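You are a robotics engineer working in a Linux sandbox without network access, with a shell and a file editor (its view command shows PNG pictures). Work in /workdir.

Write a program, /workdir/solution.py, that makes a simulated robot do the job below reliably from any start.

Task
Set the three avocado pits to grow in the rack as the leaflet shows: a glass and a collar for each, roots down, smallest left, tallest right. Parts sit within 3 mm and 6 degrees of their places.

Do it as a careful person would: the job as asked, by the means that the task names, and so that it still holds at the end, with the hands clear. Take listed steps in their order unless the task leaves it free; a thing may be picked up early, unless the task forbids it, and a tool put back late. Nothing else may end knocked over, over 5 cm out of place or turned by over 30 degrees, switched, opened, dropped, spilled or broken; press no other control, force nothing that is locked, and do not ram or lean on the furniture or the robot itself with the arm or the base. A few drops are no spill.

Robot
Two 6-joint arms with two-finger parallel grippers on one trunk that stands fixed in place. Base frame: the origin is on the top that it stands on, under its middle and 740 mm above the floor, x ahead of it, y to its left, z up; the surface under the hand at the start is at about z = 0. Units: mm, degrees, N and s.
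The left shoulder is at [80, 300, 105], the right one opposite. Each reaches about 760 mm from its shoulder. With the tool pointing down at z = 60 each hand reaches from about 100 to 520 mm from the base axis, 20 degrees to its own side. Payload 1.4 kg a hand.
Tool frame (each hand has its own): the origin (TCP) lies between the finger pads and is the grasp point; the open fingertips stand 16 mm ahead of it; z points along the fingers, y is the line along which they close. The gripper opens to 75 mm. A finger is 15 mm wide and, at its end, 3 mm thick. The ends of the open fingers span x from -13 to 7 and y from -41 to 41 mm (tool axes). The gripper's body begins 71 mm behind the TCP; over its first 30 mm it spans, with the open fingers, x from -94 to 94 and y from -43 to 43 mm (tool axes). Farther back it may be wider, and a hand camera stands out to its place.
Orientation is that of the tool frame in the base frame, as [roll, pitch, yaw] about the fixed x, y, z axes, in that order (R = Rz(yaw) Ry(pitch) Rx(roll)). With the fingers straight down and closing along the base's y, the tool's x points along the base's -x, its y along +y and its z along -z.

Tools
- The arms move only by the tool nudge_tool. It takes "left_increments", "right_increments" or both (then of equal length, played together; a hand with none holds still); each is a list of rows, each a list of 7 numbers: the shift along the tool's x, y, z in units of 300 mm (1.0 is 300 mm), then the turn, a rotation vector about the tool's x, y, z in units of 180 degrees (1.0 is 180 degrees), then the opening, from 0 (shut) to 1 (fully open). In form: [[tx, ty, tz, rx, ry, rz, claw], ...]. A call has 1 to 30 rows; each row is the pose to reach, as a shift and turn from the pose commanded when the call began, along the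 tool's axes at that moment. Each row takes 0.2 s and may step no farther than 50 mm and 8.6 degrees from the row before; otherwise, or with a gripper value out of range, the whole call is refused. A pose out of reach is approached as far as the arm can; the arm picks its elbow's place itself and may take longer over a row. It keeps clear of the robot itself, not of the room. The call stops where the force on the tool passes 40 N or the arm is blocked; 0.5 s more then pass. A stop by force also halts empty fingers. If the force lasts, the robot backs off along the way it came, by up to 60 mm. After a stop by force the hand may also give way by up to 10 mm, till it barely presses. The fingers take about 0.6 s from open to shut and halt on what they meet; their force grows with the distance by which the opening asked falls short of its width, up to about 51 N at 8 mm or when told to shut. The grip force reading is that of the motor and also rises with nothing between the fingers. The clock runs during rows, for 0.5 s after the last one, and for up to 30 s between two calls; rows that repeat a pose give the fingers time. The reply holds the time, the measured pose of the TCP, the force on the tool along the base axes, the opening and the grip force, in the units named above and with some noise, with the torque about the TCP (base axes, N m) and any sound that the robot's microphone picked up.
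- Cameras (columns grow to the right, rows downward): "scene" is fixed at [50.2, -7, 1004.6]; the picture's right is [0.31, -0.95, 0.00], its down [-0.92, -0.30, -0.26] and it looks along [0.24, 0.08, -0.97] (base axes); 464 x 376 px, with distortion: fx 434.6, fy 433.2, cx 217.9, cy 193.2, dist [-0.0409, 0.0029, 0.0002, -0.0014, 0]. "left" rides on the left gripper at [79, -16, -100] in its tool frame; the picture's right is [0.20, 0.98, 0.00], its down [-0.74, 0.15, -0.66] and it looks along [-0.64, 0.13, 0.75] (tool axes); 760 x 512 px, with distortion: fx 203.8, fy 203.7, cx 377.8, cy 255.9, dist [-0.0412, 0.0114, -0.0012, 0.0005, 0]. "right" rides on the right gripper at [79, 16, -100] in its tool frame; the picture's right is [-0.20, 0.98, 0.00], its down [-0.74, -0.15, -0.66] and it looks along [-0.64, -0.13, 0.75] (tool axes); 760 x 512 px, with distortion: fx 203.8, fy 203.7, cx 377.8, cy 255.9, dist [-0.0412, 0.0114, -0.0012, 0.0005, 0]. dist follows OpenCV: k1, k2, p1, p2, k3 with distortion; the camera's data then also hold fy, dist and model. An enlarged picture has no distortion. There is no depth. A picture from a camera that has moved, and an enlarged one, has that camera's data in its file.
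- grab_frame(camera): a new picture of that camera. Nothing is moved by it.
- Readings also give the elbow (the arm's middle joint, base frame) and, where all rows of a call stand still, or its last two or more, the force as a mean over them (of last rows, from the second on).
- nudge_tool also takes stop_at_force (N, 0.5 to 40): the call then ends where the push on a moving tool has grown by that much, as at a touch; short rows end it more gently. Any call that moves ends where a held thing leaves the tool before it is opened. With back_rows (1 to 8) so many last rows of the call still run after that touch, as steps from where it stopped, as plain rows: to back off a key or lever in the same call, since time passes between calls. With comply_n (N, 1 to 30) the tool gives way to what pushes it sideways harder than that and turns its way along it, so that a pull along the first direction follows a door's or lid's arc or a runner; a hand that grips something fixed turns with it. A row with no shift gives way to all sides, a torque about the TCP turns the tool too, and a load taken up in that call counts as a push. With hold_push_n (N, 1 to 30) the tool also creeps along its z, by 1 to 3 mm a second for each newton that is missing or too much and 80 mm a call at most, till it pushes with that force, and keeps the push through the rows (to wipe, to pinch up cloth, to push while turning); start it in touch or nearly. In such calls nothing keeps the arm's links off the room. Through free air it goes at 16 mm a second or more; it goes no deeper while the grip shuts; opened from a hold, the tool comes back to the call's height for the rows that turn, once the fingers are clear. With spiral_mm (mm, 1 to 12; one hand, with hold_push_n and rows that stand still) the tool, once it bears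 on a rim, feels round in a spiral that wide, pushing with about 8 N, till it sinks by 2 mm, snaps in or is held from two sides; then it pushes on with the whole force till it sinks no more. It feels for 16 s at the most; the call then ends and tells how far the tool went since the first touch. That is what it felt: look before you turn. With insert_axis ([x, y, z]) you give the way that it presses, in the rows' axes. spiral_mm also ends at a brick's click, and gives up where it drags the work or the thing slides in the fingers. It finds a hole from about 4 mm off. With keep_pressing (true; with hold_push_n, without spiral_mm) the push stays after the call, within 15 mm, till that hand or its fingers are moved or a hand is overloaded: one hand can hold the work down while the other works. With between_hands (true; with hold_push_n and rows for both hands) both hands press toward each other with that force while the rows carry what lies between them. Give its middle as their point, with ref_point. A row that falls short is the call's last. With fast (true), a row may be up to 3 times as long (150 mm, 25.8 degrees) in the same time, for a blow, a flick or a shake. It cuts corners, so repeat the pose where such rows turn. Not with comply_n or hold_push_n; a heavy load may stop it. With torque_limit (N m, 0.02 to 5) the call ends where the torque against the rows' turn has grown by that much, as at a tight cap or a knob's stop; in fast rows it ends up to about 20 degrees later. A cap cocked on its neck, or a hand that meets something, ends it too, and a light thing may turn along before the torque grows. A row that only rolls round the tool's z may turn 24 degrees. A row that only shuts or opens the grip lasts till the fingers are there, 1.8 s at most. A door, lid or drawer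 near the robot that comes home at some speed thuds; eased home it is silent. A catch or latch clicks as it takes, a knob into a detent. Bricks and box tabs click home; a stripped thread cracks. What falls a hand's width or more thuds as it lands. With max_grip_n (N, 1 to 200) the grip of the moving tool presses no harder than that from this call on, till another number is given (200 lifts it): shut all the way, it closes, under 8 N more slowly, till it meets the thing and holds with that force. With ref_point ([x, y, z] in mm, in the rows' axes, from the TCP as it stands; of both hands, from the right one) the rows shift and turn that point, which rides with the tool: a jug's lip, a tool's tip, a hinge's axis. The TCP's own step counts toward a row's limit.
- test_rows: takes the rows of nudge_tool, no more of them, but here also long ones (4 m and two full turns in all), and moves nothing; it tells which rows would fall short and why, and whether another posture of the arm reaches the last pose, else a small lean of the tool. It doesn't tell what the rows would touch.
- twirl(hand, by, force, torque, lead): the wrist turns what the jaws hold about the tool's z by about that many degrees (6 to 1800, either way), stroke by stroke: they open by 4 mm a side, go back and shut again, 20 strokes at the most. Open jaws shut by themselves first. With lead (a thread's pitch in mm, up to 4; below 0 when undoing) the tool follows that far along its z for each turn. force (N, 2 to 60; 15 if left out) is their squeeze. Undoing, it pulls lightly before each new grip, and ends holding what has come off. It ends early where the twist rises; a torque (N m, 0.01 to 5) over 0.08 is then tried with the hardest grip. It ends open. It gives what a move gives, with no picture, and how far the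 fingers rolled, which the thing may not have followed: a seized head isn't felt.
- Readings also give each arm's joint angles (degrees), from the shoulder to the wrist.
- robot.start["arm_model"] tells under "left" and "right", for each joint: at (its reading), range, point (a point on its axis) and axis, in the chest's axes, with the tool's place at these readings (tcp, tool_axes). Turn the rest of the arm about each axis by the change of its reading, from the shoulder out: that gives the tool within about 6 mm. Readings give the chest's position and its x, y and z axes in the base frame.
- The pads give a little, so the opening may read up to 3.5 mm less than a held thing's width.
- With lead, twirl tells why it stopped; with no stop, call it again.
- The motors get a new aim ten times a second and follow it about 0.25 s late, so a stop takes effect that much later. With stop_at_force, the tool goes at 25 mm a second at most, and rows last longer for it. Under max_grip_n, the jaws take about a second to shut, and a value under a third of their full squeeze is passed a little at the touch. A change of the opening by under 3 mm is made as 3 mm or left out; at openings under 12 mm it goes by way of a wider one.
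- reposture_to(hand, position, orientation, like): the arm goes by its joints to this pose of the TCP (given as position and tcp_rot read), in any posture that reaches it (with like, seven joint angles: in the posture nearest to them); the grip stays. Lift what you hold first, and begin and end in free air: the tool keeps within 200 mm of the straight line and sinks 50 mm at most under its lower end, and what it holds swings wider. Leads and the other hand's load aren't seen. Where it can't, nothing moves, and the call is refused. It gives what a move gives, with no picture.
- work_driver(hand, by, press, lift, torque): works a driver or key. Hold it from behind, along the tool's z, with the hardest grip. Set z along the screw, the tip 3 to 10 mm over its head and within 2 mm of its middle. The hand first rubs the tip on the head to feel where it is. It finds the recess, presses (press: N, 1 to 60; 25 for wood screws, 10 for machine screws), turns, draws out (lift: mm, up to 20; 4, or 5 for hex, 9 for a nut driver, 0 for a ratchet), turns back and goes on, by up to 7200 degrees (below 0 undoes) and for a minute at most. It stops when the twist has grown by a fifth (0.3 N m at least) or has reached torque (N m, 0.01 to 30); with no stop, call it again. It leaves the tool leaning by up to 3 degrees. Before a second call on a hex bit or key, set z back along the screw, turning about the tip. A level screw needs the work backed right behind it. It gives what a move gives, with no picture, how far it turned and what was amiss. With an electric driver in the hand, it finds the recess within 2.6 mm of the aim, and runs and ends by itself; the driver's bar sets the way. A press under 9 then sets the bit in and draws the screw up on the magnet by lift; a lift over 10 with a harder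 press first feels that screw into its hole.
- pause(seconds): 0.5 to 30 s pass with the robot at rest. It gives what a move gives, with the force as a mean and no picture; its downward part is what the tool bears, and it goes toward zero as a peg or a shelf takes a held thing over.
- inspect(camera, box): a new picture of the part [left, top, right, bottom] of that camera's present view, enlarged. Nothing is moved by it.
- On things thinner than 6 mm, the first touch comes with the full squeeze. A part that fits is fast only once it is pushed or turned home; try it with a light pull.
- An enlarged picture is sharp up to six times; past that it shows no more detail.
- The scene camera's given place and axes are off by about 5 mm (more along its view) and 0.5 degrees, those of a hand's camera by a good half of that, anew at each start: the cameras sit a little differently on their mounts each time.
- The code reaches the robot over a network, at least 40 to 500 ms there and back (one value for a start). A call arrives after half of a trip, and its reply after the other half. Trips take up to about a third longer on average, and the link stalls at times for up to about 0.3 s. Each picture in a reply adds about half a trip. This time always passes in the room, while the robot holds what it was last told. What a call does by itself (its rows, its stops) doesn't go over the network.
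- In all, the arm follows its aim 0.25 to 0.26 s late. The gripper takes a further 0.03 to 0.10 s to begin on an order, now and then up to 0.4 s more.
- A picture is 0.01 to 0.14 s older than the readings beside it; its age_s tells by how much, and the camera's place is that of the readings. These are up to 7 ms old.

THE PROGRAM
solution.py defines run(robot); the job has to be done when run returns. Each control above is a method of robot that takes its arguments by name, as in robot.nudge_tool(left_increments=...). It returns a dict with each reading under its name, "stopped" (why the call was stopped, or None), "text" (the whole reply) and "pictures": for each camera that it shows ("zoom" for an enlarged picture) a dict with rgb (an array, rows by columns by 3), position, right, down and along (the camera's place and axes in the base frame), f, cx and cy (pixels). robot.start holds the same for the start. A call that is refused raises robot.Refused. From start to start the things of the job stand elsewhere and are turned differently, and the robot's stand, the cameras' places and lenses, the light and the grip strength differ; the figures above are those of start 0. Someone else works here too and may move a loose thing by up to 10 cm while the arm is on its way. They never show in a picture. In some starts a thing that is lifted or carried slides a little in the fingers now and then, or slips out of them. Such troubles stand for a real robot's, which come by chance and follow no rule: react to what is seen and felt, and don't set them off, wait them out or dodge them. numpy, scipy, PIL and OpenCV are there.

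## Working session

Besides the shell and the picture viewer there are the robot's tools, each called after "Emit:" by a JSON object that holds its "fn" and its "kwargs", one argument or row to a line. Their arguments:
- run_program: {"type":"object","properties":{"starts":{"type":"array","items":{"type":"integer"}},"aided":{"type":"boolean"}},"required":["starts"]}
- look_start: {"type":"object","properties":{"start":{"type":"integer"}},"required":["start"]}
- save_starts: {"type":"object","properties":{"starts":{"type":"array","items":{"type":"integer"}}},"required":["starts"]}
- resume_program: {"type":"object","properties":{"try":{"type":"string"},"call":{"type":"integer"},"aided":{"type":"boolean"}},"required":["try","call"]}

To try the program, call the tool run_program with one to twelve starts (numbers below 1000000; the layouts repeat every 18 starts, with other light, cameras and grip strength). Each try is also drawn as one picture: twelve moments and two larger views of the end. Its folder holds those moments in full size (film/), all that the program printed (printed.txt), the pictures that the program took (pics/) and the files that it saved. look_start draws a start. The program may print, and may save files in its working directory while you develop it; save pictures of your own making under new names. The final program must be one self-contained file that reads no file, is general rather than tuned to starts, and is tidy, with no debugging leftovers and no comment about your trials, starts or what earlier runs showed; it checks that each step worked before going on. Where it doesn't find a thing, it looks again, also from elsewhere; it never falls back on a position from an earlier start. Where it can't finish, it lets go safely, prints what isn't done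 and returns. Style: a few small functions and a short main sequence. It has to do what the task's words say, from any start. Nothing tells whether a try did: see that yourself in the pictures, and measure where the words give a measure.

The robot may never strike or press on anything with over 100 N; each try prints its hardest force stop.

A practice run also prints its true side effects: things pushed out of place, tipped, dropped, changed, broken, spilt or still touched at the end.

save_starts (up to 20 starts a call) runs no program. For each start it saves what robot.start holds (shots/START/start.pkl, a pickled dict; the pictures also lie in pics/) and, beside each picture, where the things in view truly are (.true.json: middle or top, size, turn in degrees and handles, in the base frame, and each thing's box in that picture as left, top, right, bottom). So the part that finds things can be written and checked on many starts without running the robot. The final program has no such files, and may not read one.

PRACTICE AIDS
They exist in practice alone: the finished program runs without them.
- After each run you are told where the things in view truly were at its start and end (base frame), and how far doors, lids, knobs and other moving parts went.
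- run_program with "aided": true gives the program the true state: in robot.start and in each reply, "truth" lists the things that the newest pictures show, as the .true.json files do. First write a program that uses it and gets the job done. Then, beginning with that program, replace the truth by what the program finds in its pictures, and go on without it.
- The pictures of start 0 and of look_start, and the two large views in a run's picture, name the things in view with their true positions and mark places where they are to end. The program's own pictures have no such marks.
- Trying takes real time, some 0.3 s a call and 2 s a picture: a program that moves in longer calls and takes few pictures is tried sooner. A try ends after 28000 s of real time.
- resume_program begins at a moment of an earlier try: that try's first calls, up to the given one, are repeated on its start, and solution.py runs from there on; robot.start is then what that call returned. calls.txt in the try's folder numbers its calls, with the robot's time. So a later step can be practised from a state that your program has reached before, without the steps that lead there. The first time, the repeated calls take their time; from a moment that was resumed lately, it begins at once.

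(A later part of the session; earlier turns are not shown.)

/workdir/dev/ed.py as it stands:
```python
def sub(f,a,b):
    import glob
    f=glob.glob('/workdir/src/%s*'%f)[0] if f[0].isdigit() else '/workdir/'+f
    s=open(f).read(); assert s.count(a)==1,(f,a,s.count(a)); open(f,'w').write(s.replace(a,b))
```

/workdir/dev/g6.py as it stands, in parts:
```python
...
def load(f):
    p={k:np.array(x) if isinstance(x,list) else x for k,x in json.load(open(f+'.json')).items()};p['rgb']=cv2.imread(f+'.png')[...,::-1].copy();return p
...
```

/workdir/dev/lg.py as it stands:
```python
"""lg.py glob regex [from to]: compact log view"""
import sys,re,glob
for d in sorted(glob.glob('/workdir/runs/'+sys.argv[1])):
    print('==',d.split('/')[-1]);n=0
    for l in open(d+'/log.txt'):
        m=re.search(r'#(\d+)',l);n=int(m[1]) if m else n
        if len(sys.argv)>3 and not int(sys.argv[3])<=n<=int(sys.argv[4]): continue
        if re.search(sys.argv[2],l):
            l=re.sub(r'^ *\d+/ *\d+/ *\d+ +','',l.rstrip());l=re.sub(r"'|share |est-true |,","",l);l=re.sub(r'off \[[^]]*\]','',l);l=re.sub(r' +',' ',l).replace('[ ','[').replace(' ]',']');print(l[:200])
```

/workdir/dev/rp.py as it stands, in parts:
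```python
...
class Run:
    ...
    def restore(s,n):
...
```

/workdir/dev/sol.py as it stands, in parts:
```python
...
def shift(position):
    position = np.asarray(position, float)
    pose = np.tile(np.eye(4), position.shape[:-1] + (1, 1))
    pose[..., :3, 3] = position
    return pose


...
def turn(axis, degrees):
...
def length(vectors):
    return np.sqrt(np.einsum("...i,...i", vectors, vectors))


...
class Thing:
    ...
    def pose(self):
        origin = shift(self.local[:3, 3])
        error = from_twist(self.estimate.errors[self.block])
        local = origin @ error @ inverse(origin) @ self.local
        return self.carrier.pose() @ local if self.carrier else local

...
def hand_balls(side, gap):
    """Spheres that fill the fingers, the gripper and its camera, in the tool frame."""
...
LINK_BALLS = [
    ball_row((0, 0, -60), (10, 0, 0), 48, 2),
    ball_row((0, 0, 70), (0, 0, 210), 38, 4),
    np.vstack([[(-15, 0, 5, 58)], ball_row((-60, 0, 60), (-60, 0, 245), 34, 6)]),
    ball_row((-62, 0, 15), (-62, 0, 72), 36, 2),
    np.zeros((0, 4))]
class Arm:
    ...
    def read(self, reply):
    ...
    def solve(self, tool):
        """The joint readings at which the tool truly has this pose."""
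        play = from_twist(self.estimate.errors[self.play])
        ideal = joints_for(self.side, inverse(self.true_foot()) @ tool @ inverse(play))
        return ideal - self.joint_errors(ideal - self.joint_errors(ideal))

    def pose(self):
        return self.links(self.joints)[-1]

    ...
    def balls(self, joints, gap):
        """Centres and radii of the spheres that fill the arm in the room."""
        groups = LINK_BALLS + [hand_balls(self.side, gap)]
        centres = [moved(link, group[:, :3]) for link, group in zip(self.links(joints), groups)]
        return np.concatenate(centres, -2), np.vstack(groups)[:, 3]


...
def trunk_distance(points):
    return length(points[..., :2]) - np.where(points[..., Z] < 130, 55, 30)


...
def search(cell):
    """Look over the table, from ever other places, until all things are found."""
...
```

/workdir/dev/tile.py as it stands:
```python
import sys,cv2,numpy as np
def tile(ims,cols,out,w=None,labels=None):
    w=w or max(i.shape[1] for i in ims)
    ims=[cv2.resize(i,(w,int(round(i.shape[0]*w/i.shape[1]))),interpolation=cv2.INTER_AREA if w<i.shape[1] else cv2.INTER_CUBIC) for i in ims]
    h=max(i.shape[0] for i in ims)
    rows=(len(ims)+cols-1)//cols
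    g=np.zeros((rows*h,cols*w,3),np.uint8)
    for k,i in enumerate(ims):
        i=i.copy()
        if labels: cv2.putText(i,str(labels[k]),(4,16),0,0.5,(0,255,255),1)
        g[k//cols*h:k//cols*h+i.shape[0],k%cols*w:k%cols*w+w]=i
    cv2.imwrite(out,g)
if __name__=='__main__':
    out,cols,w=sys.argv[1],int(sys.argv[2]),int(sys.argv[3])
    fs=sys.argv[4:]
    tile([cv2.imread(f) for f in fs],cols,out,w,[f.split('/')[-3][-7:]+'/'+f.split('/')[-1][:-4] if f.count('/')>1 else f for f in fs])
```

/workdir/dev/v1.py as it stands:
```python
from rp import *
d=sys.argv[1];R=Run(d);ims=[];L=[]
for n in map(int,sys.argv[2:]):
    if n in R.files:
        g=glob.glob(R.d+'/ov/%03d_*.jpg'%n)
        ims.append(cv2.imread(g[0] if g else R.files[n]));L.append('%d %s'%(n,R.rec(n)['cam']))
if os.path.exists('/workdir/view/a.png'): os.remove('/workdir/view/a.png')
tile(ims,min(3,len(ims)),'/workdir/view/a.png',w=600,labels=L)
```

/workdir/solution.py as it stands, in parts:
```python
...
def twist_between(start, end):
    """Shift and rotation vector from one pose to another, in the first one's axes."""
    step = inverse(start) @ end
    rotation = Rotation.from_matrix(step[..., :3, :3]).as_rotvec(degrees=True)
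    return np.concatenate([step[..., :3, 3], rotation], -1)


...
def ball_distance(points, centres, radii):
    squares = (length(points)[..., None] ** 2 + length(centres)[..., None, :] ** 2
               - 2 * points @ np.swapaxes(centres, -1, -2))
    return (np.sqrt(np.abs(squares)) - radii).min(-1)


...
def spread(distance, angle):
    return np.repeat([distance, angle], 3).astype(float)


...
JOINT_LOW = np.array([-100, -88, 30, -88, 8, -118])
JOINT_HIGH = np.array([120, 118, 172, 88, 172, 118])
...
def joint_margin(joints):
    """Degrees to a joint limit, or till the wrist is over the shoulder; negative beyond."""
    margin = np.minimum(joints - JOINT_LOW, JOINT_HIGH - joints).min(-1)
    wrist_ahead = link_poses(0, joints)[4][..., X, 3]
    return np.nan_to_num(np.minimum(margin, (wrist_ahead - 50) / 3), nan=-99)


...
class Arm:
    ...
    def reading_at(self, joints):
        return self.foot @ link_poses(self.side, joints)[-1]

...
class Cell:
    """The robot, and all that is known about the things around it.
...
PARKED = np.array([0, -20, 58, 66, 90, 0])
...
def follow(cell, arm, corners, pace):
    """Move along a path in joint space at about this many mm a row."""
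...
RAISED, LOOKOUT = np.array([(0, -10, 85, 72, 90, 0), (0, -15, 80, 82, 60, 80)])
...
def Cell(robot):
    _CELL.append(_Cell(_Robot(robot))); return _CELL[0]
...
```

```bash
cd /workdir && python3 dev/lg.py '018_start17' '.' 398 447 | grep -v share | cut -c1-230; cat dev/v3.py; grep -n '414\|413' runs/018_start17/calls.txt | head
```

```text
== 018_start17
#398 r collar3 [0.74 0.77 0.92] n 47 [-1.5 4.2 0.5] tilt 0.1/0
#398 r split pit6 [0.97] n 34 [-1.1 4.7 0.5] tilt 3.7/2
#399 s collar3 [1.00] n 86 [-1.6 4.2 0.5] tilt 0.1/0
#399 s split pit6 [0.99] n 59 [-1.2 4.7 0.5] tilt 3.6/2
CHECK #399 split pit True [-0.5 0. 0.4] [-1.2 4.7 0.5] tilt 3.6/2
#400 s rack [0.99] n 132 [-1.6 3.9 0.2] tilt 0.1/0
#400 s budding pit7 [1.00] n 51 [-0.8 3.2 0.6] tilt 89.9/90
#400 s leafy pit8 [0.00] n 0 [-0.1 4.1 0.6] tilt 89.9/90
#400 s collar5 [0.96] n 40 [-1.7 3.2 0.6] tilt 0.2/0
#400 s collar4 [0.00] n 0 [-1.2 3.9 0.8] tilt 0.4/0
#400 s split pit6 [0.78 0.83 0.83] n 59 [-1.1 4.7 0.5] tilt 3.6/2
#401 l leafy pit8 [0.00] n 0 [-0.1 4.1 0.6] tilt 89.9/90
#402 s leafy pit8 [0.00] n 0 [-0.1 4.1 0.6] tilt 89.9/90
#403 l collar4 [0.00] n 0 [-1.2 3.9 0.8] tilt 0.4/0
#404 r collar4 [0.00] n 0 [-1.2 3.9 0.8] tilt 0.4/0
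#405 s collar4 [0.00] n 0 [-1.2 3.9 0.8] tilt 0.4/0
STEP #405 7 rack [304.5 28.9] -85.8
PICK #405 right budding pit lean -105 [154.6 -219.3 17.6]
#406 l travel 12 at [317. 300.1 466.5] err [-0.1 -3.2 0.] F [-0.3 0.4 -1.8] gap 68.0
#407 r travel 20 at [176. -212.4 90.2] err [2. -3.1 1.3] F [-0.5 0. 1.1] gap 49.8
#408 s rack [0.99] n 153 [-1.6 3.9 0.2] tilt 0.1/0
#408 s budding pit7 [1.00] n 49 [-0.8 3.2 0.6] tilt 89.9/90
#408 s leafy pit8 [0.91] n 35 [-0.1 4.1 0.6] tilt 89.9/90
#408 s collar5 [0.95] n 114 [-1.7 3.2 0.6] tilt 0.2/0
#408 s collar4 [0.96] n 115 [-1.2 3.8 0.8] tilt 0.4/0
#408 s split pit6 [0.73 0.82 0.80] n 58 [-1.1 4.7 0.6] tilt 3.6/2
#409 r budding pit7 [1.00] n 103 [-0.8 3.2 0.6] tilt 89.9/90
#410 r glide 4 at [164.3 -214.1 60.5] err [-1.3 -0.7 0.2] F [0.1 -0.3 -0.4] gap 49.8
#411 r budding pit7 [1.00] n 105 [-0.9 3.3 0.6] tilt 89.9/90
#412 r glide 3 at [158.6 -216. 32.2] err [0.7 2. -0.5] F [0.5 0.5 0.5] gap 49.8
#413 r glide 2 at [157.5 -217.1 32.2] err [-0.7 0.3 -0.3] F [1.4 1.1 0.1] gap 49.8
#414 {right hand out of reach approached as far as the arm can: "row 1 (row 1: the arm would meet the robots body; short by 4.0 mm and 0.0 degrees)"}
#414 r glide 2 at [156.8 -218.5 31.3] err [0.5 0.4 4.3] F [0.1 0.5 -0.7] gap 49.8
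SETBACK #414 the right arm fell short: right hand out of reach approached as far as the arm can
#415 r glide 4 at [157.1 -217.5 60.7] err [0.3 1. -0.7] F [0.6 -0.6 -1.3] gap 49.8
#416 r glide 4 at [156.3 -216.9 90.6] err [-0.7 0.6 -0.] F [0.4 -0.4 -0.9] gap 49.8
#417 r glide 4 at [155.1 -217.6 119.] err [-1.2 -0.7 -1.6] F [-0.1 -0.2 -0.6] gap 49.8
SETBACK #417 a pose is out of the right arms reach
#418 r travel 20 at [311.1 -298.6 481.] err [-0.7 -2.4 3.3] F [0.2 0.3 -1.1] gap 49.8
#419 s rack [0.99] n 153 [-1.6 3.9 0.2] tilt 0.1/0
#419 s budding pit7 [0.98] n 53 [-0.9 3.3 0.6] tilt 89.9/90
#419 s leafy pit8 [0.89] n 129 [-0.1 4.2 0.7] tilt 89.9/90
#419 s collar5 [0.93] n 114 [-1.7 3.2 0.6] tilt 0.2/0
#419 s collar4 [0.96] n 115 [-1.3 3.8 0.8] tilt 0.4/0
#419 s split pit6 [0.74 0.76 0.80] n 56 [-1.1 4.7 0.6] tilt 3.6/2
STEP #419 7 rack [304.5 28.9] -85.8
PICK #419 right budding pit lean -105 [154.5 -219.3 17.6]
#420 r travel 20 at [178.8 -208.3 86.8] err [5.3 0.1 -2.1] F [0.2 1. -0.4] gap 49.8
#421 s rack [0.98] n 153 [-1.6 3.9 0.2] tilt 0.1/0
#421 s budding pit7 [1.00] n 50 [-0.9 3.2 0.6] tilt 89.9/90
#421 s leafy pit8 [0.94] n 34 [-0.1 4.1 0.7] tilt 89.9/90
#421 s collar5 [0.95] n 113 [-1.6 3.2 0.6] tilt 0.2/0
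#421 s collar4 [0.96] n 116 [-1.3 3.8 0.8] tilt 0.4/0
#421 s split pit6 [0.78 0.79 0.81] n 54 [-1. 4.7 0.6] tilt 3.6/2
#422 r budding pit7 [1.00] n 102 [-0.9 3.3 0.6] tilt 89.9/90
#423 r glide 4 at [165.9 -213.3 60.2] err [0.4 -0.1 -0.1] F [0.7 0.2 0.6] gap 49.8
#424 r budding pit7 [1.00] n 103 [-0.9 3.3 0.6] tilt 89.9/90
#425 r glide 3 at [156.9 -217.8 34.4] err [-1. 0.2 1.7] F [1. -0.9 0.6] gap 49.8
#426 r glide 2 at [157.2 -217.1 32.5] err [-0.5 0.8 -0.7] F [-0.8 -0.3 2.1] gap 49.8
#427 {right hand out of reach approached as far as the arm can: "row 1 (row 1: the arm would meet the robots body; short by 4.0 mm and 0.0 degrees)"}
#427 r glide 2 at [157. -217.5 29.9] err [0.6 1.4 2.9] F [1. 0.9 0.5] gap 49.8
SETBACK #427 the right arm fell short: right hand out of reach approached as far as the arm can
#428 r glide 4 at [156.7 -217.8 59.1] err [-0.2 -0.2 -0.9] F [0.7 -0.5 -0.2] gap 49.8
#429 r glide 4 at [157.2 -217.4 89.7] err [0.5 0.4 0.7] F [-0.4 -0.4 0.] gap 49.8
#430 r glide 4 at [156.9 -216.7 120.6] err [-0.2 0.6 0.9] F [-0.6 -0.5 -0.8] gap 49.8
SETBACK #430 a pose is out of the right arms reach
#431 r travel 20 at [310.9 -298.4 476.8] err [-0.9 -2.2 -0.9] F [0.2 -0.1 -1.7] gap 49.8
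#432 s rack [0.99] n 153 [-1.6 3.9 0.2] tilt 0.1/0
#432 s budding pit7 [0.96] n 51 [-0.9 3.3 0.6] tilt 89.9/90
#432 s leafy pit8 [0.92] n 131 [-0.1 4.2 0.7] tilt 89.9/90
#432 s collar5 [0.95] n 114 [-1.6 3.2 0.6] tilt 0.2/0
#432 s collar4 [0.96] n 116 [-1.3 3.8 0.8] tilt 0.4/0
#432 s split pit6 [0.79 0.79 0.80] n 58 [-1. 4.7 0.6] tilt 3.6/2
STEP #432 7 rack [304.5 28.9] -85.8
PICK #432 right budding pit lean -105 [154.5 -219.2 17.6]
#433 r travel 20 at [174.9 -203.9 89.5] err [1.4 4.6 0.6] F [-0.6 -1.8 -1.1] gap 49.8
#434 s rack [0.98] n 153 [-1.6 3.9 0.2] tilt 0.1/0
#434 s budding pit7 [0.92] n 48 [-0.9 3.3 0.6] tilt 89.9/90
#434 s leafy pit8 [0.96] n 27 [-0.1 4.1 0.7] tilt 89.9/90
#434 s collar5 [0.95] n 114 [-1.6 3.2 0.6] tilt 0.2/0
#434 s collar4 [0.95] n 115 [-1.3 3.8 0.8] tilt 0.4/0
#434 s split pit6 [0.79 0.83 0.81] n 58 [-1. 4.7 0.6] tilt 3.6/2
#435 r budding pit7 [1.00] n 103 [-0.9 3.3 0.6] tilt 89.9/90
#436 r glide 4 at [165.8 -214.2 60.3] err [0.3 -1. -0.] F [0.4 1. 0.5] gap 49.8
#437 r budding pit7 [1.00] n 102 [-0.9 3.3 0.6] tilt 89.9/90
#438 r glide 3 at [158. -218.3 32.] err [-0. -0.3 -0.7] F [1.6 0.1 0.] gap 49.8
#439 r glide 2 at [158.1 -218.7 29.5] err [1.8 0.2 2.5] F [0. -0.3 -0.4] gap 49.8
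#440 r glide 2 at [158.1 -218.7 29.4] err [1.2 0.2 1.6] F [-0.7 -0.2 0.2] gap 49.8
#441 r glide 2 at [158.1 -218.7 29.4] err [1.2 0.2 1.7] F [0. -0.8 1.] gap 49.8
#442 r glide 2 at [158.1 -218.7 29.4] err [1.2 0.2 1.7] F [-0.6 0.2 0.4] gap 49.8
#443 r glide 2 at [158.1 -218.8 29.4] err [1.2 0.1 1.7] F [-0.6 0.6 0.3] gap 49.8
SETBACK #443 something holds the right hand up
#444 r glide 4 at [157.8 -219.4 57.9] err [-0.4 -0.5 -1.6] F [0.4 -0.4 -1.4] gap 49.8
#445 r glide 4 at [158.6 -219.4 87.1] err [0.8 0. -0.7] F [0.5 -0.2 -1.] gap 49.8
#446 r glide 4 at [158.6 -219.5 117.6] err [-0. -0.1 0.5] F [-0.5 0.4 0.2] gap 49.8
SETBACK #446 a pose is out of the right arms reach
#447 r travel 20 at [309.6 -297.4 477.1] err [-2.2 -1.1 -0.5] F [0. 0.2 -1.5] gap 49.8
from rp import *
R=Run('015_start17');R.restore(452);c=R.cell;a=c.arms[1]
T=a.pose().copy();T[:3,3]=(162.6,-212.6,43.2);q=a.solve(T);print(q)
cs,rs=a.balls(q,58);up=len(np.vstack(LINK_BALLS[:2]));h=len(np.vstack(LINK_BALLS))
D=length(cs[h:,None]-cs[None,:h])-rs[h:,None]-rs[None,:h]
for j in range(h-2): i=D[:,j].argmin();print(j,cs[j],rs[j],'-',hand_balls(-1,58)[i],cs[h+i],round(D[i,j],1))
t=trunk_distance(cs)-rs;print(t.min(),t.argmin(),cs[t.argmin()])
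364:364 413.8 s nudge_tool
365:365 413.9 s inspect
366:366 414.1 s inspect
413:413 469.5 s nudge_tool
414:414 470.3 s nudge_tool
```

```bash
cd /workdir/dev && cat > v3.py <<'E'
from rp import *
R=Run('018_start17');R.restore('443_setback');c=R.cell;a=c.arms[1]
q=a.joints;print(q,a.pose().round(2))
cs,rs=a.balls(q,50);up=len(np.vstack(LINK_BALLS[:2]));h=len(np.vstack(LINK_BALLS))
D=length(cs[h:,None]-cs[None,:h])-rs[h:,None]-rs[None,:h]
for j in range(up+1): i=D[:,j].argmin();print(j,cs[j],rs[j],'-',hand_balls(-1,50)[i],cs[h+i],round(D[i,j],1))
t=trunk_distance(cs)-rs;print(t.min(),t.argmin(),cs[t.argmin()])
print([(j['at'],j['range']) for j in R.start['arm_model']['right']['joints']] if 'joints' in R.start['arm_model']['right'] else R.start['arm_model']['right'])
E
python3 v3.py; python3 v1.py 018_start17 434 435 437
```

```text
[ 42.31  -1.35 133.9   64.93  86.17 -21.17] [[  -0.37   -0.89   -0.26  158.13]
 [  -0.89    0.42   -0.16 -218.82]
 [   0.26    0.17   -0.95   29.42]
 [   0.      0.      0.      1.  ]]
0 [  64.04 -295.83   43.35] 48.0 - [ 5.9 26.6 14.5  1.6] [ 128.44 -215.24   21.76] 55.8
1 [  70.56 -289.01  103.44] 48.0 - [  81.   16. -103.   19.] [ 140.77 -267.56  150.87] 20.4
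2 [  75.89 -283.13  173.51] 38.0 - [  81.   16. -103.   19.] [ 140.77 -267.56  150.87] 13.5
3 [  74.53 -283.72  220.15] 38.0 - [  81.   16. -103.   19.] [ 140.77 -267.56  150.87] 40.2
4 [  73.17 -284.31  266.79] 38.0 - [  81.   16. -103.   19.] [ 140.77 -267.56  150.87] 78.2
5 [  71.81 -284.9   313.44] 38.0 - [  81.   16. -103.   19.] [ 140.77 -267.56  150.87] 120.4
6 [  80.36 -276.2   375.13] 58.0 - [  81.   16. -103.   19.] [ 140.77 -267.56  150.87] 155.4
142.87912764389628 62 [ 171.42 -119.35   63.39]
{'at': [0.22, 24.96, 0.0, 72.69, 82.14, 89.87, 0.42], 'range': [[-148.0, 173.0], [-88.0, 118.0], [0.0, 0.0], [2.0, 175.0], [-88.0, 88.0], [2.0, 178.0], [-118.0, 118.0]], 'point': [[60.0, -300.0, -40.9], [80.0, -299.9, 0.0], [80.0, -299.9, 0.0], [191.4, -299.5, 239.4], [442.2, -298.5, 266.2], [482.0, -298.4, 192.4], [442.6, -298.4, 156.9]], 'axis': [[0.0, 0.0, 1.0], [-0.0039, 1.0, 0.0], [0.0, 0.0, 0.0], [-0.0039, 1.0, 0.0], [-0.0039, 1.0, 0.0], [-1.0, -0.0039, -0.0036], [0.0036, 0.0024, -1.0]], 'slides': [False, False, False, False, False, False, False], 'tcp': [399.1, -298.0, 25.8], 'tool_axes': [[-1.0, 0.0035, -0.0036], [0.0034, 1.0, 0.0024], [0.0036, 0.0024, -1.0]]}
```

View /workdir/view/a.png

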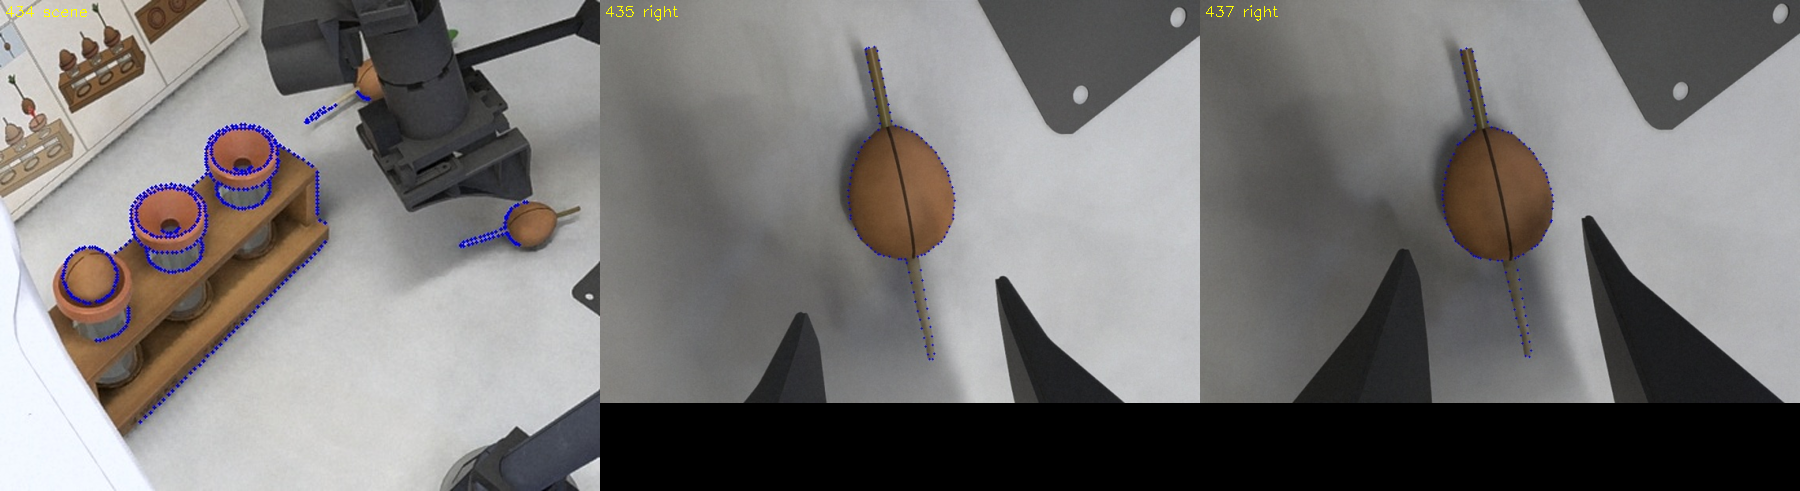

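```bash
cd /workdir/dev && cat build.py; cat > x3.py <<'E'
import pickle
def run(robot):
    cell=Cell(robot);rng=np.random.default_rng(1);out=[]
    for arm in cell.arms: follow(cell,arm,np.array([arm.joints,RAISED]),30)
    follow(cell,cell.arms[0],np.array([cell.arms[0].joints,PARKED]),30)
    arm=cell.arms[1]
    up,h=len(np.vstack(LINK_BALLS[:2])),len(np.vstack(LINK_BALLS))
    Q=rng.uniform(JOINT_LOW,JOINT_HIGH,(60000,6));Q=Q[joint_margin(Q)>2]
    cs,rs=arm.balls(Q,75)
    own=(ball_distance(cs[:,h:],cs[:,:up],rs[:up])-rs[h:]).min(-1);tr=(trunk_distance(cs)-rs).min(-1);z=(cs[:,2:,2]-rs[2:]).min(-1)
    ot=(ball_distance(cs,*cell.arms[0].balls(cell.arms[0].joints,75))-rs).min(-1)
    sel=np.r_[np.flatnonzero((own<0)&(own>-20)&(z>0)&(tr>40))[:110],np.flatnonzero((tr<5)&(tr>-20)&(z>0)&(own>40))[:110],np.flatnonzero((ot<5)&(ot>-20)&(z>0)&(own>40)&(tr>40))[:50]]
    for q in Q[sel]:
        path=arm.joints+np.outer(np.r_[np.linspace(.1,.7,7),np.linspace(.72,1,23)],q-arm.joints)
        tw=twist_between(arm.reading,arm.reading_at(path))/spread(300,180)
        try: r=robot.test_rows(right_increments=np.c_[tw,np.ones(30)].tolist())['text']
        except robot.Refused as e: r='REF '+str(e)
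        out.append((path,r))
    pickle.dump((robot.start,cell.arms[0].joints,out),open('guard.pkl','wb'))
    for p,r in out[:2]: print(r[:600])
E
python3 build.py x3; tail -3 ../solution.py
```

```text
import glob,sys
src=''.join(open(f).read() for f in sorted(glob.glob('/workdir/src/*.py'))).rstrip()+'\n'
open('/workdir/dev/sol.py','w').write(src)
if len(sys.argv)>1:
    extra=''.join('\n\n'+open(f'/workdir/dev/{a}.py').read() for a in sys.argv[1:] if a!='final')
    open('/workdir/solution.py','w').write(src+extra)
        out.append((path,r))
    pickle.dump((robot.start,cell.arms[0].joints,out),open('guard.pkl','wb'))
    for p,r in out[:2]: print(r[:600])
```

Emit:
{"fn": "run_program", "kwargs": {
  "starts": [17],
  "aided": true
}}

```text
start 17: the program did not end by itself; ended at 7 s after 3 calls; force stops 0; side effects: none; picture: runs/019_start17/film.png
truly, at the start (base frame, mm): sprouting rack middle [287.0, -28.0, 41.0], turned -86.0 degrees; tall glass middle [398.0, 63.0, 45.0], turned -11.0 degrees; pit collar middle [140.0, 36.0, 12.0], turned -158.0 degrees; tall glass middle [327.0, 206.0, 45.0], turned 164.0 degrees; pit collar middle [163.0, 178.0, 12.0], turned -65.0 degrees; tall glass middle [418.0, 251.0, 45.0], turned -157.0 degrees; pit collar middle [298.0, 286.0, 12.0], turned -102.0 degrees; split avocado pit middle [249.0, -216.0, 17.0], turned -8.0 degrees; budding avocado pit middle [158.0, -217.0, 17.0], turned -8.0 degrees; leafy avocado pit middle [357.0, -270.0, 17.0], turned 41.0 degrees; cup lid middle [382.0, 370.0, 11.0], turned -90.0 degrees; red cup middle [292.0, 374.0, 23.0], turned -90.0 degrees; purple cup middle [382.0, 463.0, 23.0], turned -90.0 degrees; white cup middle [292.0, 463.0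, 23.0], turned -90.0 degrees; cup lid middle [202.0, 366.0, 11.0], turned -90.0 degrees; yellow cup middle [382.0, 552.0, 23.0], turned -90.0 degrees
truly, at the end (base frame, mm): sprouting rack middle [287.0, -28.0, 41.0], turned -86.0 degrees; tall glass middle [398.0, 63.0, 45.0], turned -11.0 degrees; pit collar middle [140.0, 36.0, 12.0], turned -158.0 degrees; tall glass middle [327.0, 206.0, 45.0], turned 164.0 degrees; tall glass middle [418.0, 251.0, 45.0], turned -157.0 degrees; pit collar middle [298.0, 286.0, 12.0], turned -102.0 degrees; split avocado pit middle [249.0, -216.0, 17.0], turned -8.0 degrees; budding avocado pit middle [158.0, -217.0, 17.0], turned -8.0 degrees; leafy avocado pit middle [357.0, -270.0, 17.0], turned 41.0 degrees; pit nursery leaflet middle [575.0, -21.0, 133.0], turned -85.0 degrees
```

```bash
cd /workdir; ls runs/019_start17; cat runs/019_start17/printed.txt | tail; cat runs/019_start17/calls.txt
```

```text
calls.txt
film
film.png
pics
printed.txt
solution.py
1 2.2 s nudge_tool
2 4.2 s nudge_tool
3 6.6 s nudge_tool
```

```bash
cd /workdir/dev && python3 - <<'E'
s=open('x3.py').read()
s=s.replace("(60000,6)","(20000,6)").replace("ot=(ball_distance(cs,*cell.arms[0].balls(cell.arms[0].joints,75))-rs).min(-1)","B=cell.arms[0].balls(cell.arms[0].joints,75);ot=np.array([(ball_distance(c,*B)-rs).min(-1) for c in cs])")
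s=s.replace("    for q in Q[sel]:","    import resource;print(len(sel),resource.getrusage(resource.RUSAGE_SELF).ru_maxrss,resource.getrlimit(resource.RLIMIT_AS),resource.getrlimit(resource.RLIMIT_CPU),flush=True)\n    for q in Q[sel]:")
open('x3.py','w').write(s)
E
python3 build.py x3; free -m
```

```text
               total        used        free      shared  buff/cache   available
Mem:            3984         255        3825          13          55        3729
Swap:              0           0           0
```

Emit:
{"fn": "run_program", "kwargs": {
  "starts": [17],
  "aided": true
}}

```text
start 17: the program ran to its end; ended at 21 s after 185 calls; force stops 0; side effects: none; picture: runs/020_start17/film.png
truly, at the start (base frame, mm): sprouting rack middle [287.0, -28.0, 41.0], turned -86.0 degrees; tall glass middle [398.0, 63.0, 45.0], turned -11.0 degrees; pit collar middle [140.0, 36.0, 12.0], turned -158.0 degrees; tall glass middle [327.0, 206.0, 45.0], turned 164.0 degrees; pit collar middle [163.0, 178.0, 12.0], turned -65.0 degrees; tall glass middle [418.0, 251.0, 45.0], turned -157.0 degrees; pit collar middle [298.0, 286.0, 12.0], turned -102.0 degrees; split avocado pit middle [249.0, -216.0, 17.0], turned -8.0 degrees; budding avocado pit middle [158.0, -217.0, 17.0], turned -8.0 degrees; leafy avocado pit middle [357.0, -270.0, 17.0], turned 41.0 degrees; cup lid middle [382.0, 370.0, 11.0], turned -90.0 degrees; red cup middle [292.0, 374.0, 23.0], turned -90.0 degrees; purple cup middle [382.0, 463.0, 23.0], turned -90.0 degrees; white cup middle [292.0, 463.0, 23.0], turned -90.0 degrees; cup lid middle [202.0, 366.0, 11.0], turned -90.0 degrees; yellow cup middle [382.0, 552.0, 23.0], turned -90.0 degrees
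truly, at the end (base frame, mm): sprouting rack middle [287.0, -28.0, 41.0], turned -86.0 degrees; tall glass middle [398.0, 63.0, 45.0], turned -11.0 degrees; pit collar middle [140.0, 36.0, 12.0], turned -158.0 degrees; tall glass middle [327.0, 206.0, 45.0], turned 164.0 degrees; tall glass middle [418.0, 251.0, 45.0], turned -157.0 degrees; pit collar middle [298.0, 286.0, 12.0], turned -102.0 degrees; split avocado pit middle [249.0, -216.0, 17.0], turned -8.0 degrees; budding avocado pit middle [158.0, -217.0, 17.0], turned -8.0 degrees; leafy avocado pit middle [357.0, -270.0, 17.0], turned 41.0 degrees; pit nursery leaflet middle [575.0, -21.0, 133.0], turned -85.0 degrees
182 296540 (-1, -1) (-1, -1)
right hand would fall short: row 23, 24, 25, 26, 27, 28, 29, 30 (row 23: the arm would meet the robot's body; short by 4.0 mm and 0.0 degrees; no clear posture reaches the last pose from here; it does with the tool turned by [-13.0, -5.0, -5.0] degrees about the base axes)
right hand would fall short: row 7, 8, 9, 10, 11, 12, 13, 14, 15, 16, 17, 18, 19, 20, 21, 22, 23, 24, 25, 26, 27, 28, 29, 30 (row 7: the arm would meet the robot's body; short by 22.0 mm and 6.0 degrees; no clear posture reaches the last pose from here)
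```

```bash
cd /workdir/dev && cat > t8.py <<'E'
from rp import *
import re
class Rb: pass
rb=Rb();rb.start,ql,out=pickle.load(open('/workdir/runs/020_start17/guard.pkl','rb'));c=Cell(rb);a=c.arms[1]
up,h=len(np.vstack(LINK_BALLS[:2])),len(np.vstack(LINK_BALLS));B=c.arms[0].balls(ql,75)
rows=[]
for path,r in out:
    m=re.search(r'short: row (\d+).*?: (.*?);',r)
    k=int(m.group(1))-1 if m else 29
    if k<8: continue
    q=path[k-1] if m else path[k];cs,rs=a.balls(q,75)
    D=length(cs[h:,None]-cs[None,:up])-rs[h:,None]-rs[None,:up];i,j=np.unravel_index(D.argmin(),D.shape)
    tr=trunk_distance(cs)-rs;ot=ball_distance(cs,*B)-rs
    rows.append((bool(m),D.min(),i,j,tr.min(),tr.argmin(),*cs[tr.argmin()],ot.min(),ot.argmin()))
    if m and 'body' not in m.group(2): print(m.group(2),round(ot.min()),round(joint_margin(q)))
rows=np.array(rows);print(len(rs)-h)
own=rows[(rows[:,1]<rows[:,4])&(rows[:,1]<rows[:,9])]
for j in range(up): print('ball',j,sorted([(int(r[1]),int(r[2])) for r in own if r[0] and r[3]==j])[::-1][:12],'free',[int(r[1]) for r in own if not r[0] and r[3]==j])
t=rows[(rows[:,4]<rows[:,1])&(rows[:,4]<rows[:,9])];t=t[np.argsort(-t[:,4])];print(t[t[:,0]>0][:14,4:9].astype(int),(t[:,0]==0).sum())
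t=rows[(rows[:,9]<rows[:,1])&(rows[:,9]<rows[:,4])];print(sorted(t[t[:,0]>0][:,9].astype(int).tolist())[::-1],(t[:,0]==0).sum())
E
python3 t8.py
```

```text
joint 2 at its end (1 is at the shoulder) 287 12
the arm would meet the other arm 9 32
the arm can't take that pose from this posture 278 16
the arm is stretched 52 19
the arm can't take that pose from this posture 217 26
the arm would meet the other arm 12 31
the arm would meet the other arm 25 17
the arm would meet the other arm 16 32
the arm would meet the other arm 6 24
the arm would meet the other arm 7 21
the arm would meet the other arm -5 20
the arm would meet the other arm -1 16
the arm would meet the other arm 45 18
the arm would meet the other arm 22 11
the arm would meet the other arm -1 32
the arm would meet the other arm 2 23
the arm would meet the other arm -3 34
the arm would meet the other arm 4 14
the arm would meet the other arm 7 25
joint 4 at its end (1 is at the shoulder) 297 6
the arm would meet the other arm 41 14
the arm would meet the other arm 10 31
the arm would meet the other arm 2 12
the arm is stretched 12 13
the arm would meet the other arm 9 12
the arm would meet the other arm 16 29
the arm is stretched -19 27
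the arm is stretched 57 14
the arm is stretched 0 25
the arm would meet the other arm 10 18
the arm is stretched 8 18
70
ball 0 [(18, 47), (7, 47), (4, 47), (-13, 69)] free []
ball 1 [(30, 44), (26, 61), (23, 44), (18, 43), (18, 42), (17, 43), (14, 43), (14, 30), (12, 69), (12, 69), (12, 69), (12, 62)] free []
ball 2 [(7, 69), (4, 69), (0, 69), (-3, 69), (-5, 69)] free []
ball 3 [(19, 69), (-2, 69)] free []
ball 4 [] free []
ball 5 [] free []
[[ 51  62  25  89 506]
 [ 19   6  78 -73 291]
 [ 14  48  51 -14 569]
 [ 10   6  14 -97 252]
 [  0  27  -7 -33 605]
 [  0  10  62 -10 380]
 [  0   9  63   0 317]
 [ -1   8  60 -15 367]
 [ -7  84 -19  36 226]
 [-12  14 -42 -32 489]
 [-13  56   2  27 637]
 [-15  13  47  18 577]
 [-17  14 -37 -31 446]
 [-17  81 -14 -12 317]] 59
[56, 45, 25, 16, 15, 12, 9, 9, 8, 7, 6, 6, 4, 2, 0, 0, 0, -3, -5, -18] 16
```

```bash
cd /workdir/dev && python3 - <<'E'
from ed import sub
sub('50','own - 12','own - 28')
E
python3 build.py; cat mm.sh; cat mock.py; time bash mm.sh 'range(18)' q 2>&1 | cut -c1-250 | tail -30
```

```text
cd /workdir/dev; python3 build.py; export OMP_NUM_THREADS=1 OPENBLAS_NUM_THREADS=1
python3 mock.py "list($1)[::2]" $2 $3 > /tmp/m1 2>&1 & python3 mock.py "list($1)[1::2]" $2 $3 > /tmp/m2 2>&1; wait; sort -n /tmp/m1 /tmp/m2
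"""Kinematic mock with oracle vision: mock.py LAYOUTS [move] [v]"""
import sys,pickle,json,time,os,glob,io,contextlib
import sol,warnings;warnings.simplefilter("ignore",UserWarning)
from sol import *
np.set_printoptions(precision=0,suppress=True,linewidth=170)
def truth(s,rng):
    ts={(t['name'],tuple(t['centre'])):t for f in glob.glob(f'/workdir/shots/{s}/pics/*.true.json') for t in json.load(open(f))['things']}.values()
    W=[]
    for t in ts:
        n,c=t['name'],t['centre']
        if 'rack' in n: W.append(['rack',shift(c[:2]+[0])@turn(Z,t['yaw'])])
        elif n=='pit nursery leaflet': W.append(['leaflet',shift(c[:2]+[0])@turn(Z,t['yaw'])@slide(Y,-76)])
        elif n=='tall glass' or n=='pit collar': W.append([n.split()[1],shift(c[:2]+[0])])
        elif 'avoc' in n:
            k=n.split()[0];W.append([k+' pit',shift(c[:2]+[17.7])@turn(Z,rng.uniform(-125,-55))@turn(Y,90)@slide(Z,dict(leafy=-11.2,budding=6.1,split=9.1)[k])])
    rack=[w[1] for w in W if w[0]=='rack'][0]
    for n,k in [('leaflet',1),('glass',3),('collar',3),('split pit',1),('budding pit',1),('leafy pit',1)]:
        while sum(w[0]==n for w in W)<k:
            if n=='leaflet': W.append([n,shift([520,rack[1,3]+50,0])@turn(Z,-90)]);continue
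            p=np.array([rng.uniform(130,420),rack[1,3]+rng.uniform(150,300)*(-1 if 'pit' in n else 1),17.7*('pit' in n)])
            if min(length(w[1][:3,3]-p) for w in W)>90 and rack_distance(moved(inverse(rack),[p]))[0]>50: W.append([n,shift(p)@(turn(Z,-90)@turn(Y,90) if 'pit' in n else np.eye(4))])
    return W
def mock(s,seed=0,move=False,v=False):
    rng=np.random.default_rng(seed*18+s);W=truth(s,rng);st=pickle.load(open(f'/workdir/shots/{s}/start.pkl','rb'));C=[];ev=[]
    shapes={k.name:k.shape for k in kinds_in_order()};shapes.update(rack=rack_shape(),leaflet=leaflet_shape())
    if move:
        for w in W:
            for _ in range(100*(w[0] not in('leaflet','rack'))):
                a=rng.uniform(0,6.3);P=shift(rng.uniform(40,100)*np.array([np.cos(a),np.sin(a),0]))@w[1];P[:3,:3]=turn(Z,rng.uniform(-40,40))[:3,:3]@P[:3,:3]
                b=shapes[w[0]].balls;c=moved(P,b[:,:3])
                if all((shapes[o[0]].distance(moved(inverse(o[1]),c))-b[:,3]).min()>22 for o in W if o is not w) and P[0,3]>110 and min(length(P[:2,3]-(60,y)) for y in(300,-300))>130: w[1]=P;break
    class R:
        start=st;n=0;pics=0;rows=0;Refused=ValueError;r={k:v for k,v in st.items() if k.startswith(('left','right'))};worst=(99,)
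        def nudge_tool(s,**k):
            R.n+=1;h='left' if 'left_increments' in k else 'right';rows=np.array(k[h+'_increments']);assert len(rows)<=30;R.rows+=len(rows);arm=C[0].arms[h=='right']
            T=shift(s.r[h+'_position']);T[:3,:3]=Rotation.from_euler('xyz',s.r[h+'_tcp_rot'],degrees=True).as_matrix()
            P=from_twist(np.vstack([np.zeros(6),rows[:,:6]*spread(300,180)]));d=twist_between(P[:-1],P[1:]);assert length(d[:,:3]).max()<50 and length(d[:,3:]).max()<8.6
            q=joints_for(arm.side,inverse(arm.foot)@T@P)
            if R.n>2 and joint_margin(q).min()<-1.5: ev.append('LIMIT%.0f'%joint_margin(q).min())
            if all(p.known for p in C[0].parts):
                near=min(C[0].parts,key=lambda p:p.distance((T@P)[:,:3,3]).min());cs,rs=arm.balls(q,max(arm.gap,arm.felt_gap));o=C[0].other(arm)
                room=np.min([cs[...,Z],ball_distance(cs,*o.balls(o.joints,75))]+[t.distance(cs) for t in C[0].things(near)],0)-rs
                R.worst=min(R.worst,(round(room[:,2:].min()),sys._getframe(4).f_code.co_name,len(C[0].placed)))
            T=T@P[-1];s.r[h+'_position']=T[:3,3];s.r[h+'_tcp_rot']=Rotation.from_matrix(T[:3,:3]).as_euler('xyz',degrees=True)
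            if rows[-1,6]: s.r[h+'_finger_gap']=rows[-1,6]*75
            elif 'max_grip_n' in k: s.r[h+'_finger_gap']-=14
            return dict(s.r,stopped=None)
        def grab_frame(s,camera): R.pics+=1;return st
        def inspect(s,camera,box): R.pics+=1;return {'pictures':{'zoom':st['pictures'][camera]}}
    def observe(cell,pic,th):
        if not pic: return None
        n=len(visible_edges(th.shape,inverse(pic.pose)@th.pose(),pic,hidden_in(cell,pic.camera,th)).points)
        if v: print('   ',pic.camera.name[0],th.name,n,'d %.0f'%length((pic.pose-th.pose())[:3,3]),file=sys.stderr)
        if n>=25: cell.estimate.reset(th.block,spread(.3,.5))
        return True if n>=25 else None
    def find(cell,pictures,colour):
        for th in [t for t in cell.lost() if t.shape.colour==colour]+[cell.leaflet]:
            for w in W:
                if not th.known and w[0]==th.name and not any(length((t.pose()-w[1])[:3,3])<5 for t in cell.things()) and len(w)==2:
                    th.put(w[1],ON_TABLE)
                    if th is not cell.leaflet: cell.extent=np.maximum(cell.extent,(outline_points(th)@BEARINGS.T).max(0))
    def mk(r): C.append(Cell(r));return C[0]
    def pk(cell,arm,part,grip):
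        ev.append('%s%s%.0f'%(arm.name[0].upper(),part.name[0],np.degrees(np.arctan2(-grip[2,0],-grip[2,2]))));w=min(W,key=lambda w:length((w[1]-part.pose())[:3,3]));pick(cell,arm,part,grip);w.append(1)
    def ps(cell,k): p=plan_step(cell,k);ev.append('%.0f:'%p.cost);return p
    sol.plan_step=ps
    def gf(cell,arm,*a):
        n=R.n;go_and_face(cell,arm,*a)
        if n==R.n: ev.append('STAY'+arm.name[0])
    sol.go_and_face=gf
    def pd(*a): put_down(*a);ev.append('DOWN')
    def sb(s,*a): Exception.__init__(s,*a);ev.append('<%s>'%a[0])
    Setback.__init__=sb
    sol.observe,sol.find,sol.Cell,sol.pick,sol.put_down=observe,find,mk,pk,pd
    sol.likely_poses=lambda c,p,sh:[[c.leaflet.pose()]];sol.lettering=lambda c,p,side:bool(lettering(c,p,side))*(2 if side<0 else -.8)
    t=time.time()
    with contextlib.redirect_stdout(io.StringIO()): run(R())
    ev2=[e for i,e in enumerate(ev) if e[0] not in '<S' or e not in ev[:i]]
    if 'q' not in sys.argv or len(C[0].placed)<9 or R.worst[0]<-2 or any(e[0] in '<' or 'LIM' in e for e in ev): print(s+18*seed,'OK' if len(C[0].placed)==9 else 'FAIL%d'%len(C[0].placed),'%dc %dp %dr %.0fs'%(R.n,R.pics,R.rows,time.time()-t),*R.worst,__import__('re').sub(r'\d+: .[gc]\d+ (?=\d)','',' '.join(ev2)).replace(': ',':'),flush=True)
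    return C[0]
if __name__=='__main__':
    for s in eval(sys.argv[1]): mock(s%18,s//18,'move' in sys.argv,'v' in sys.argv)
0 FAIL7 123c 243p 1131r 64s 0 pk 6 19:Lc24 STAYr 31:Rs75 <no grip takes the budding pit to its place>
11 FAIL5 92c 213p 965r 76s 4 bring_part 0 21:Lc24 <no grip takes the collar to its place> STAYl
real	4m54.326s
user	8m59.676s
sys	0m8.335s
```

```bash
cd /workdir/dev && cat > x3.py <<'E'
import pickle,re
def run(robot):
    cell=Cell(robot);rng=np.random.default_rng(1);out=[]
    arm=cell.arms[1]
    up,h=len(np.vstack(LINK_BALLS[:2])),len(np.vstack(LINK_BALLS))
    N=20000
    T=shift(np.c_[rng.uniform(100,300,N),rng.uniform(-330,-130,N),rng.uniform(15,160,N)])@turn(Z,rng.uniform(-180,180,N))@turn(Y,180+rng.uniform(-40,40,N))
    Q=arm.solve(T);Q=Q[joint_margin(Q)>2]
    cs,rs=arm.balls(Q,75)
    own=(ball_distance(cs[:,h:],cs[:,:up],rs[:up])-rs[h:]).min(-1)
    def test(path):
        tw=twist_between(arm.reading,arm.reading_at(path))/spread(300,180)
        r=robot.test_rows(right_increments=np.c_[tw,np.ones(len(tw))].tolist())['text']
        m=re.search(r'short: row (\d+).*?: (.*?);',r)
        return (int(m.group(1))-1,m.group(2)) if m else (None,'')
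    for q in Q[own<5][:150]:
        path=np.linspace(arm.joints,q,30);k,why=test(path)
        if k is None: out.append((q,'free'));continue
        if 'body' not in why: continue
        path=np.vstack([np.linspace(arm.joints,path[max(k-2,0)],8),np.linspace(path[max(k-2,0)],path[k],22)]);k,why=test(path)
        if k: out.append((path[k-1],why))
    pickle.dump((robot.start,out),open('guard.pkl','wb'))
E
python3 build.py x3
```

```text
(no output)
```

Emit:
{"fn": "run_program", "kwargs": {
  "starts": [17],
  "aided": true
}}

```text
start 17: the program ran to its end; ended at 23 s after 292 calls; force stops 0; side effects: none; picture: runs/021_start17/film.png
truly, at the start (base frame, mm): sprouting rack middle [287.0, -28.0, 41.0], turned -86.0 degrees; tall glass middle [398.0, 63.0, 45.0], turned -11.0 degrees; pit collar middle [140.0, 36.0, 12.0], turned -158.0 degrees; tall glass middle [327.0, 206.0, 45.0], turned 164.0 degrees; pit collar middle [163.0, 178.0, 12.0], turned -65.0 degrees; tall glass middle [418.0, 251.0, 45.0], turned -157.0 degrees; pit collar middle [298.0, 286.0, 12.0], turned -102.0 degrees; split avocado pit middle [249.0, -216.0, 17.0], turned -8.0 degrees; budding avocado pit middle [158.0, -217.0, 17.0], turned -8.0 degrees; leafy avocado pit middle [357.0, -270.0, 17.0], turned 41.0 degrees; cup lid middle [382.0, 370.0, 11.0], turned -90.0 degrees; red cup middle [292.0, 374.0, 23.0], turned -90.0 degrees; purple cup middle [382.0, 463.0, 23.0], turned -90.0 degrees; white cup middle [292.0, 463.0, 23.0], turned -90.0 degrees; cup lid middle [202.0, 366.0, 11.0], turned -90.0 degrees; yellow cup middle [382.0, 552.0, 23.0], turned -90.0 degrees
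truly, at the end (base frame, mm): sprouting rack middle [287.0, -28.0, 41.0], turned -86.0 degrees; tall glass middle [398.0, 63.0, 45.0], turned -11.0 degrees; pit collar middle [140.0, 36.0, 12.0], turned -158.0 degrees; tall glass middle [327.0, 206.0, 45.0], turned 164.0 degrees; pit collar middle [163.0, 178.0, 12.0], turned -65.0 degrees; tall glass middle [418.0, 251.0, 45.0], turned -157.0 degrees; pit collar middle [298.0, 286.0, 12.0], turned -102.0 degrees; split avocado pit middle [249.0, -216.0, 17.0], turned -8.0 degrees; budding avocado pit middle [158.0, -217.0, 17.0], turned -8.0 degrees; leafy avocado pit middle [357.0, -270.0, 17.0], turned 41.0 degrees; cup lid middle [382.0, 370.0, 11.0], turned -90.0 degrees; red cup middle [292.0, 374.0, 23.0], turned -90.0 degrees; purple cup middle [382.0, 463.0, 23.0], turned -90.0 degrees; white cup middle [292.0, 463.0, 23.0], turned -90.0 degrees; cup lid middle [202.0, 366.0, 11.0], turned -90.0 degrees; yellow cup middle [382.0, 552.0, 23.0], turned -90.0 degrees
```

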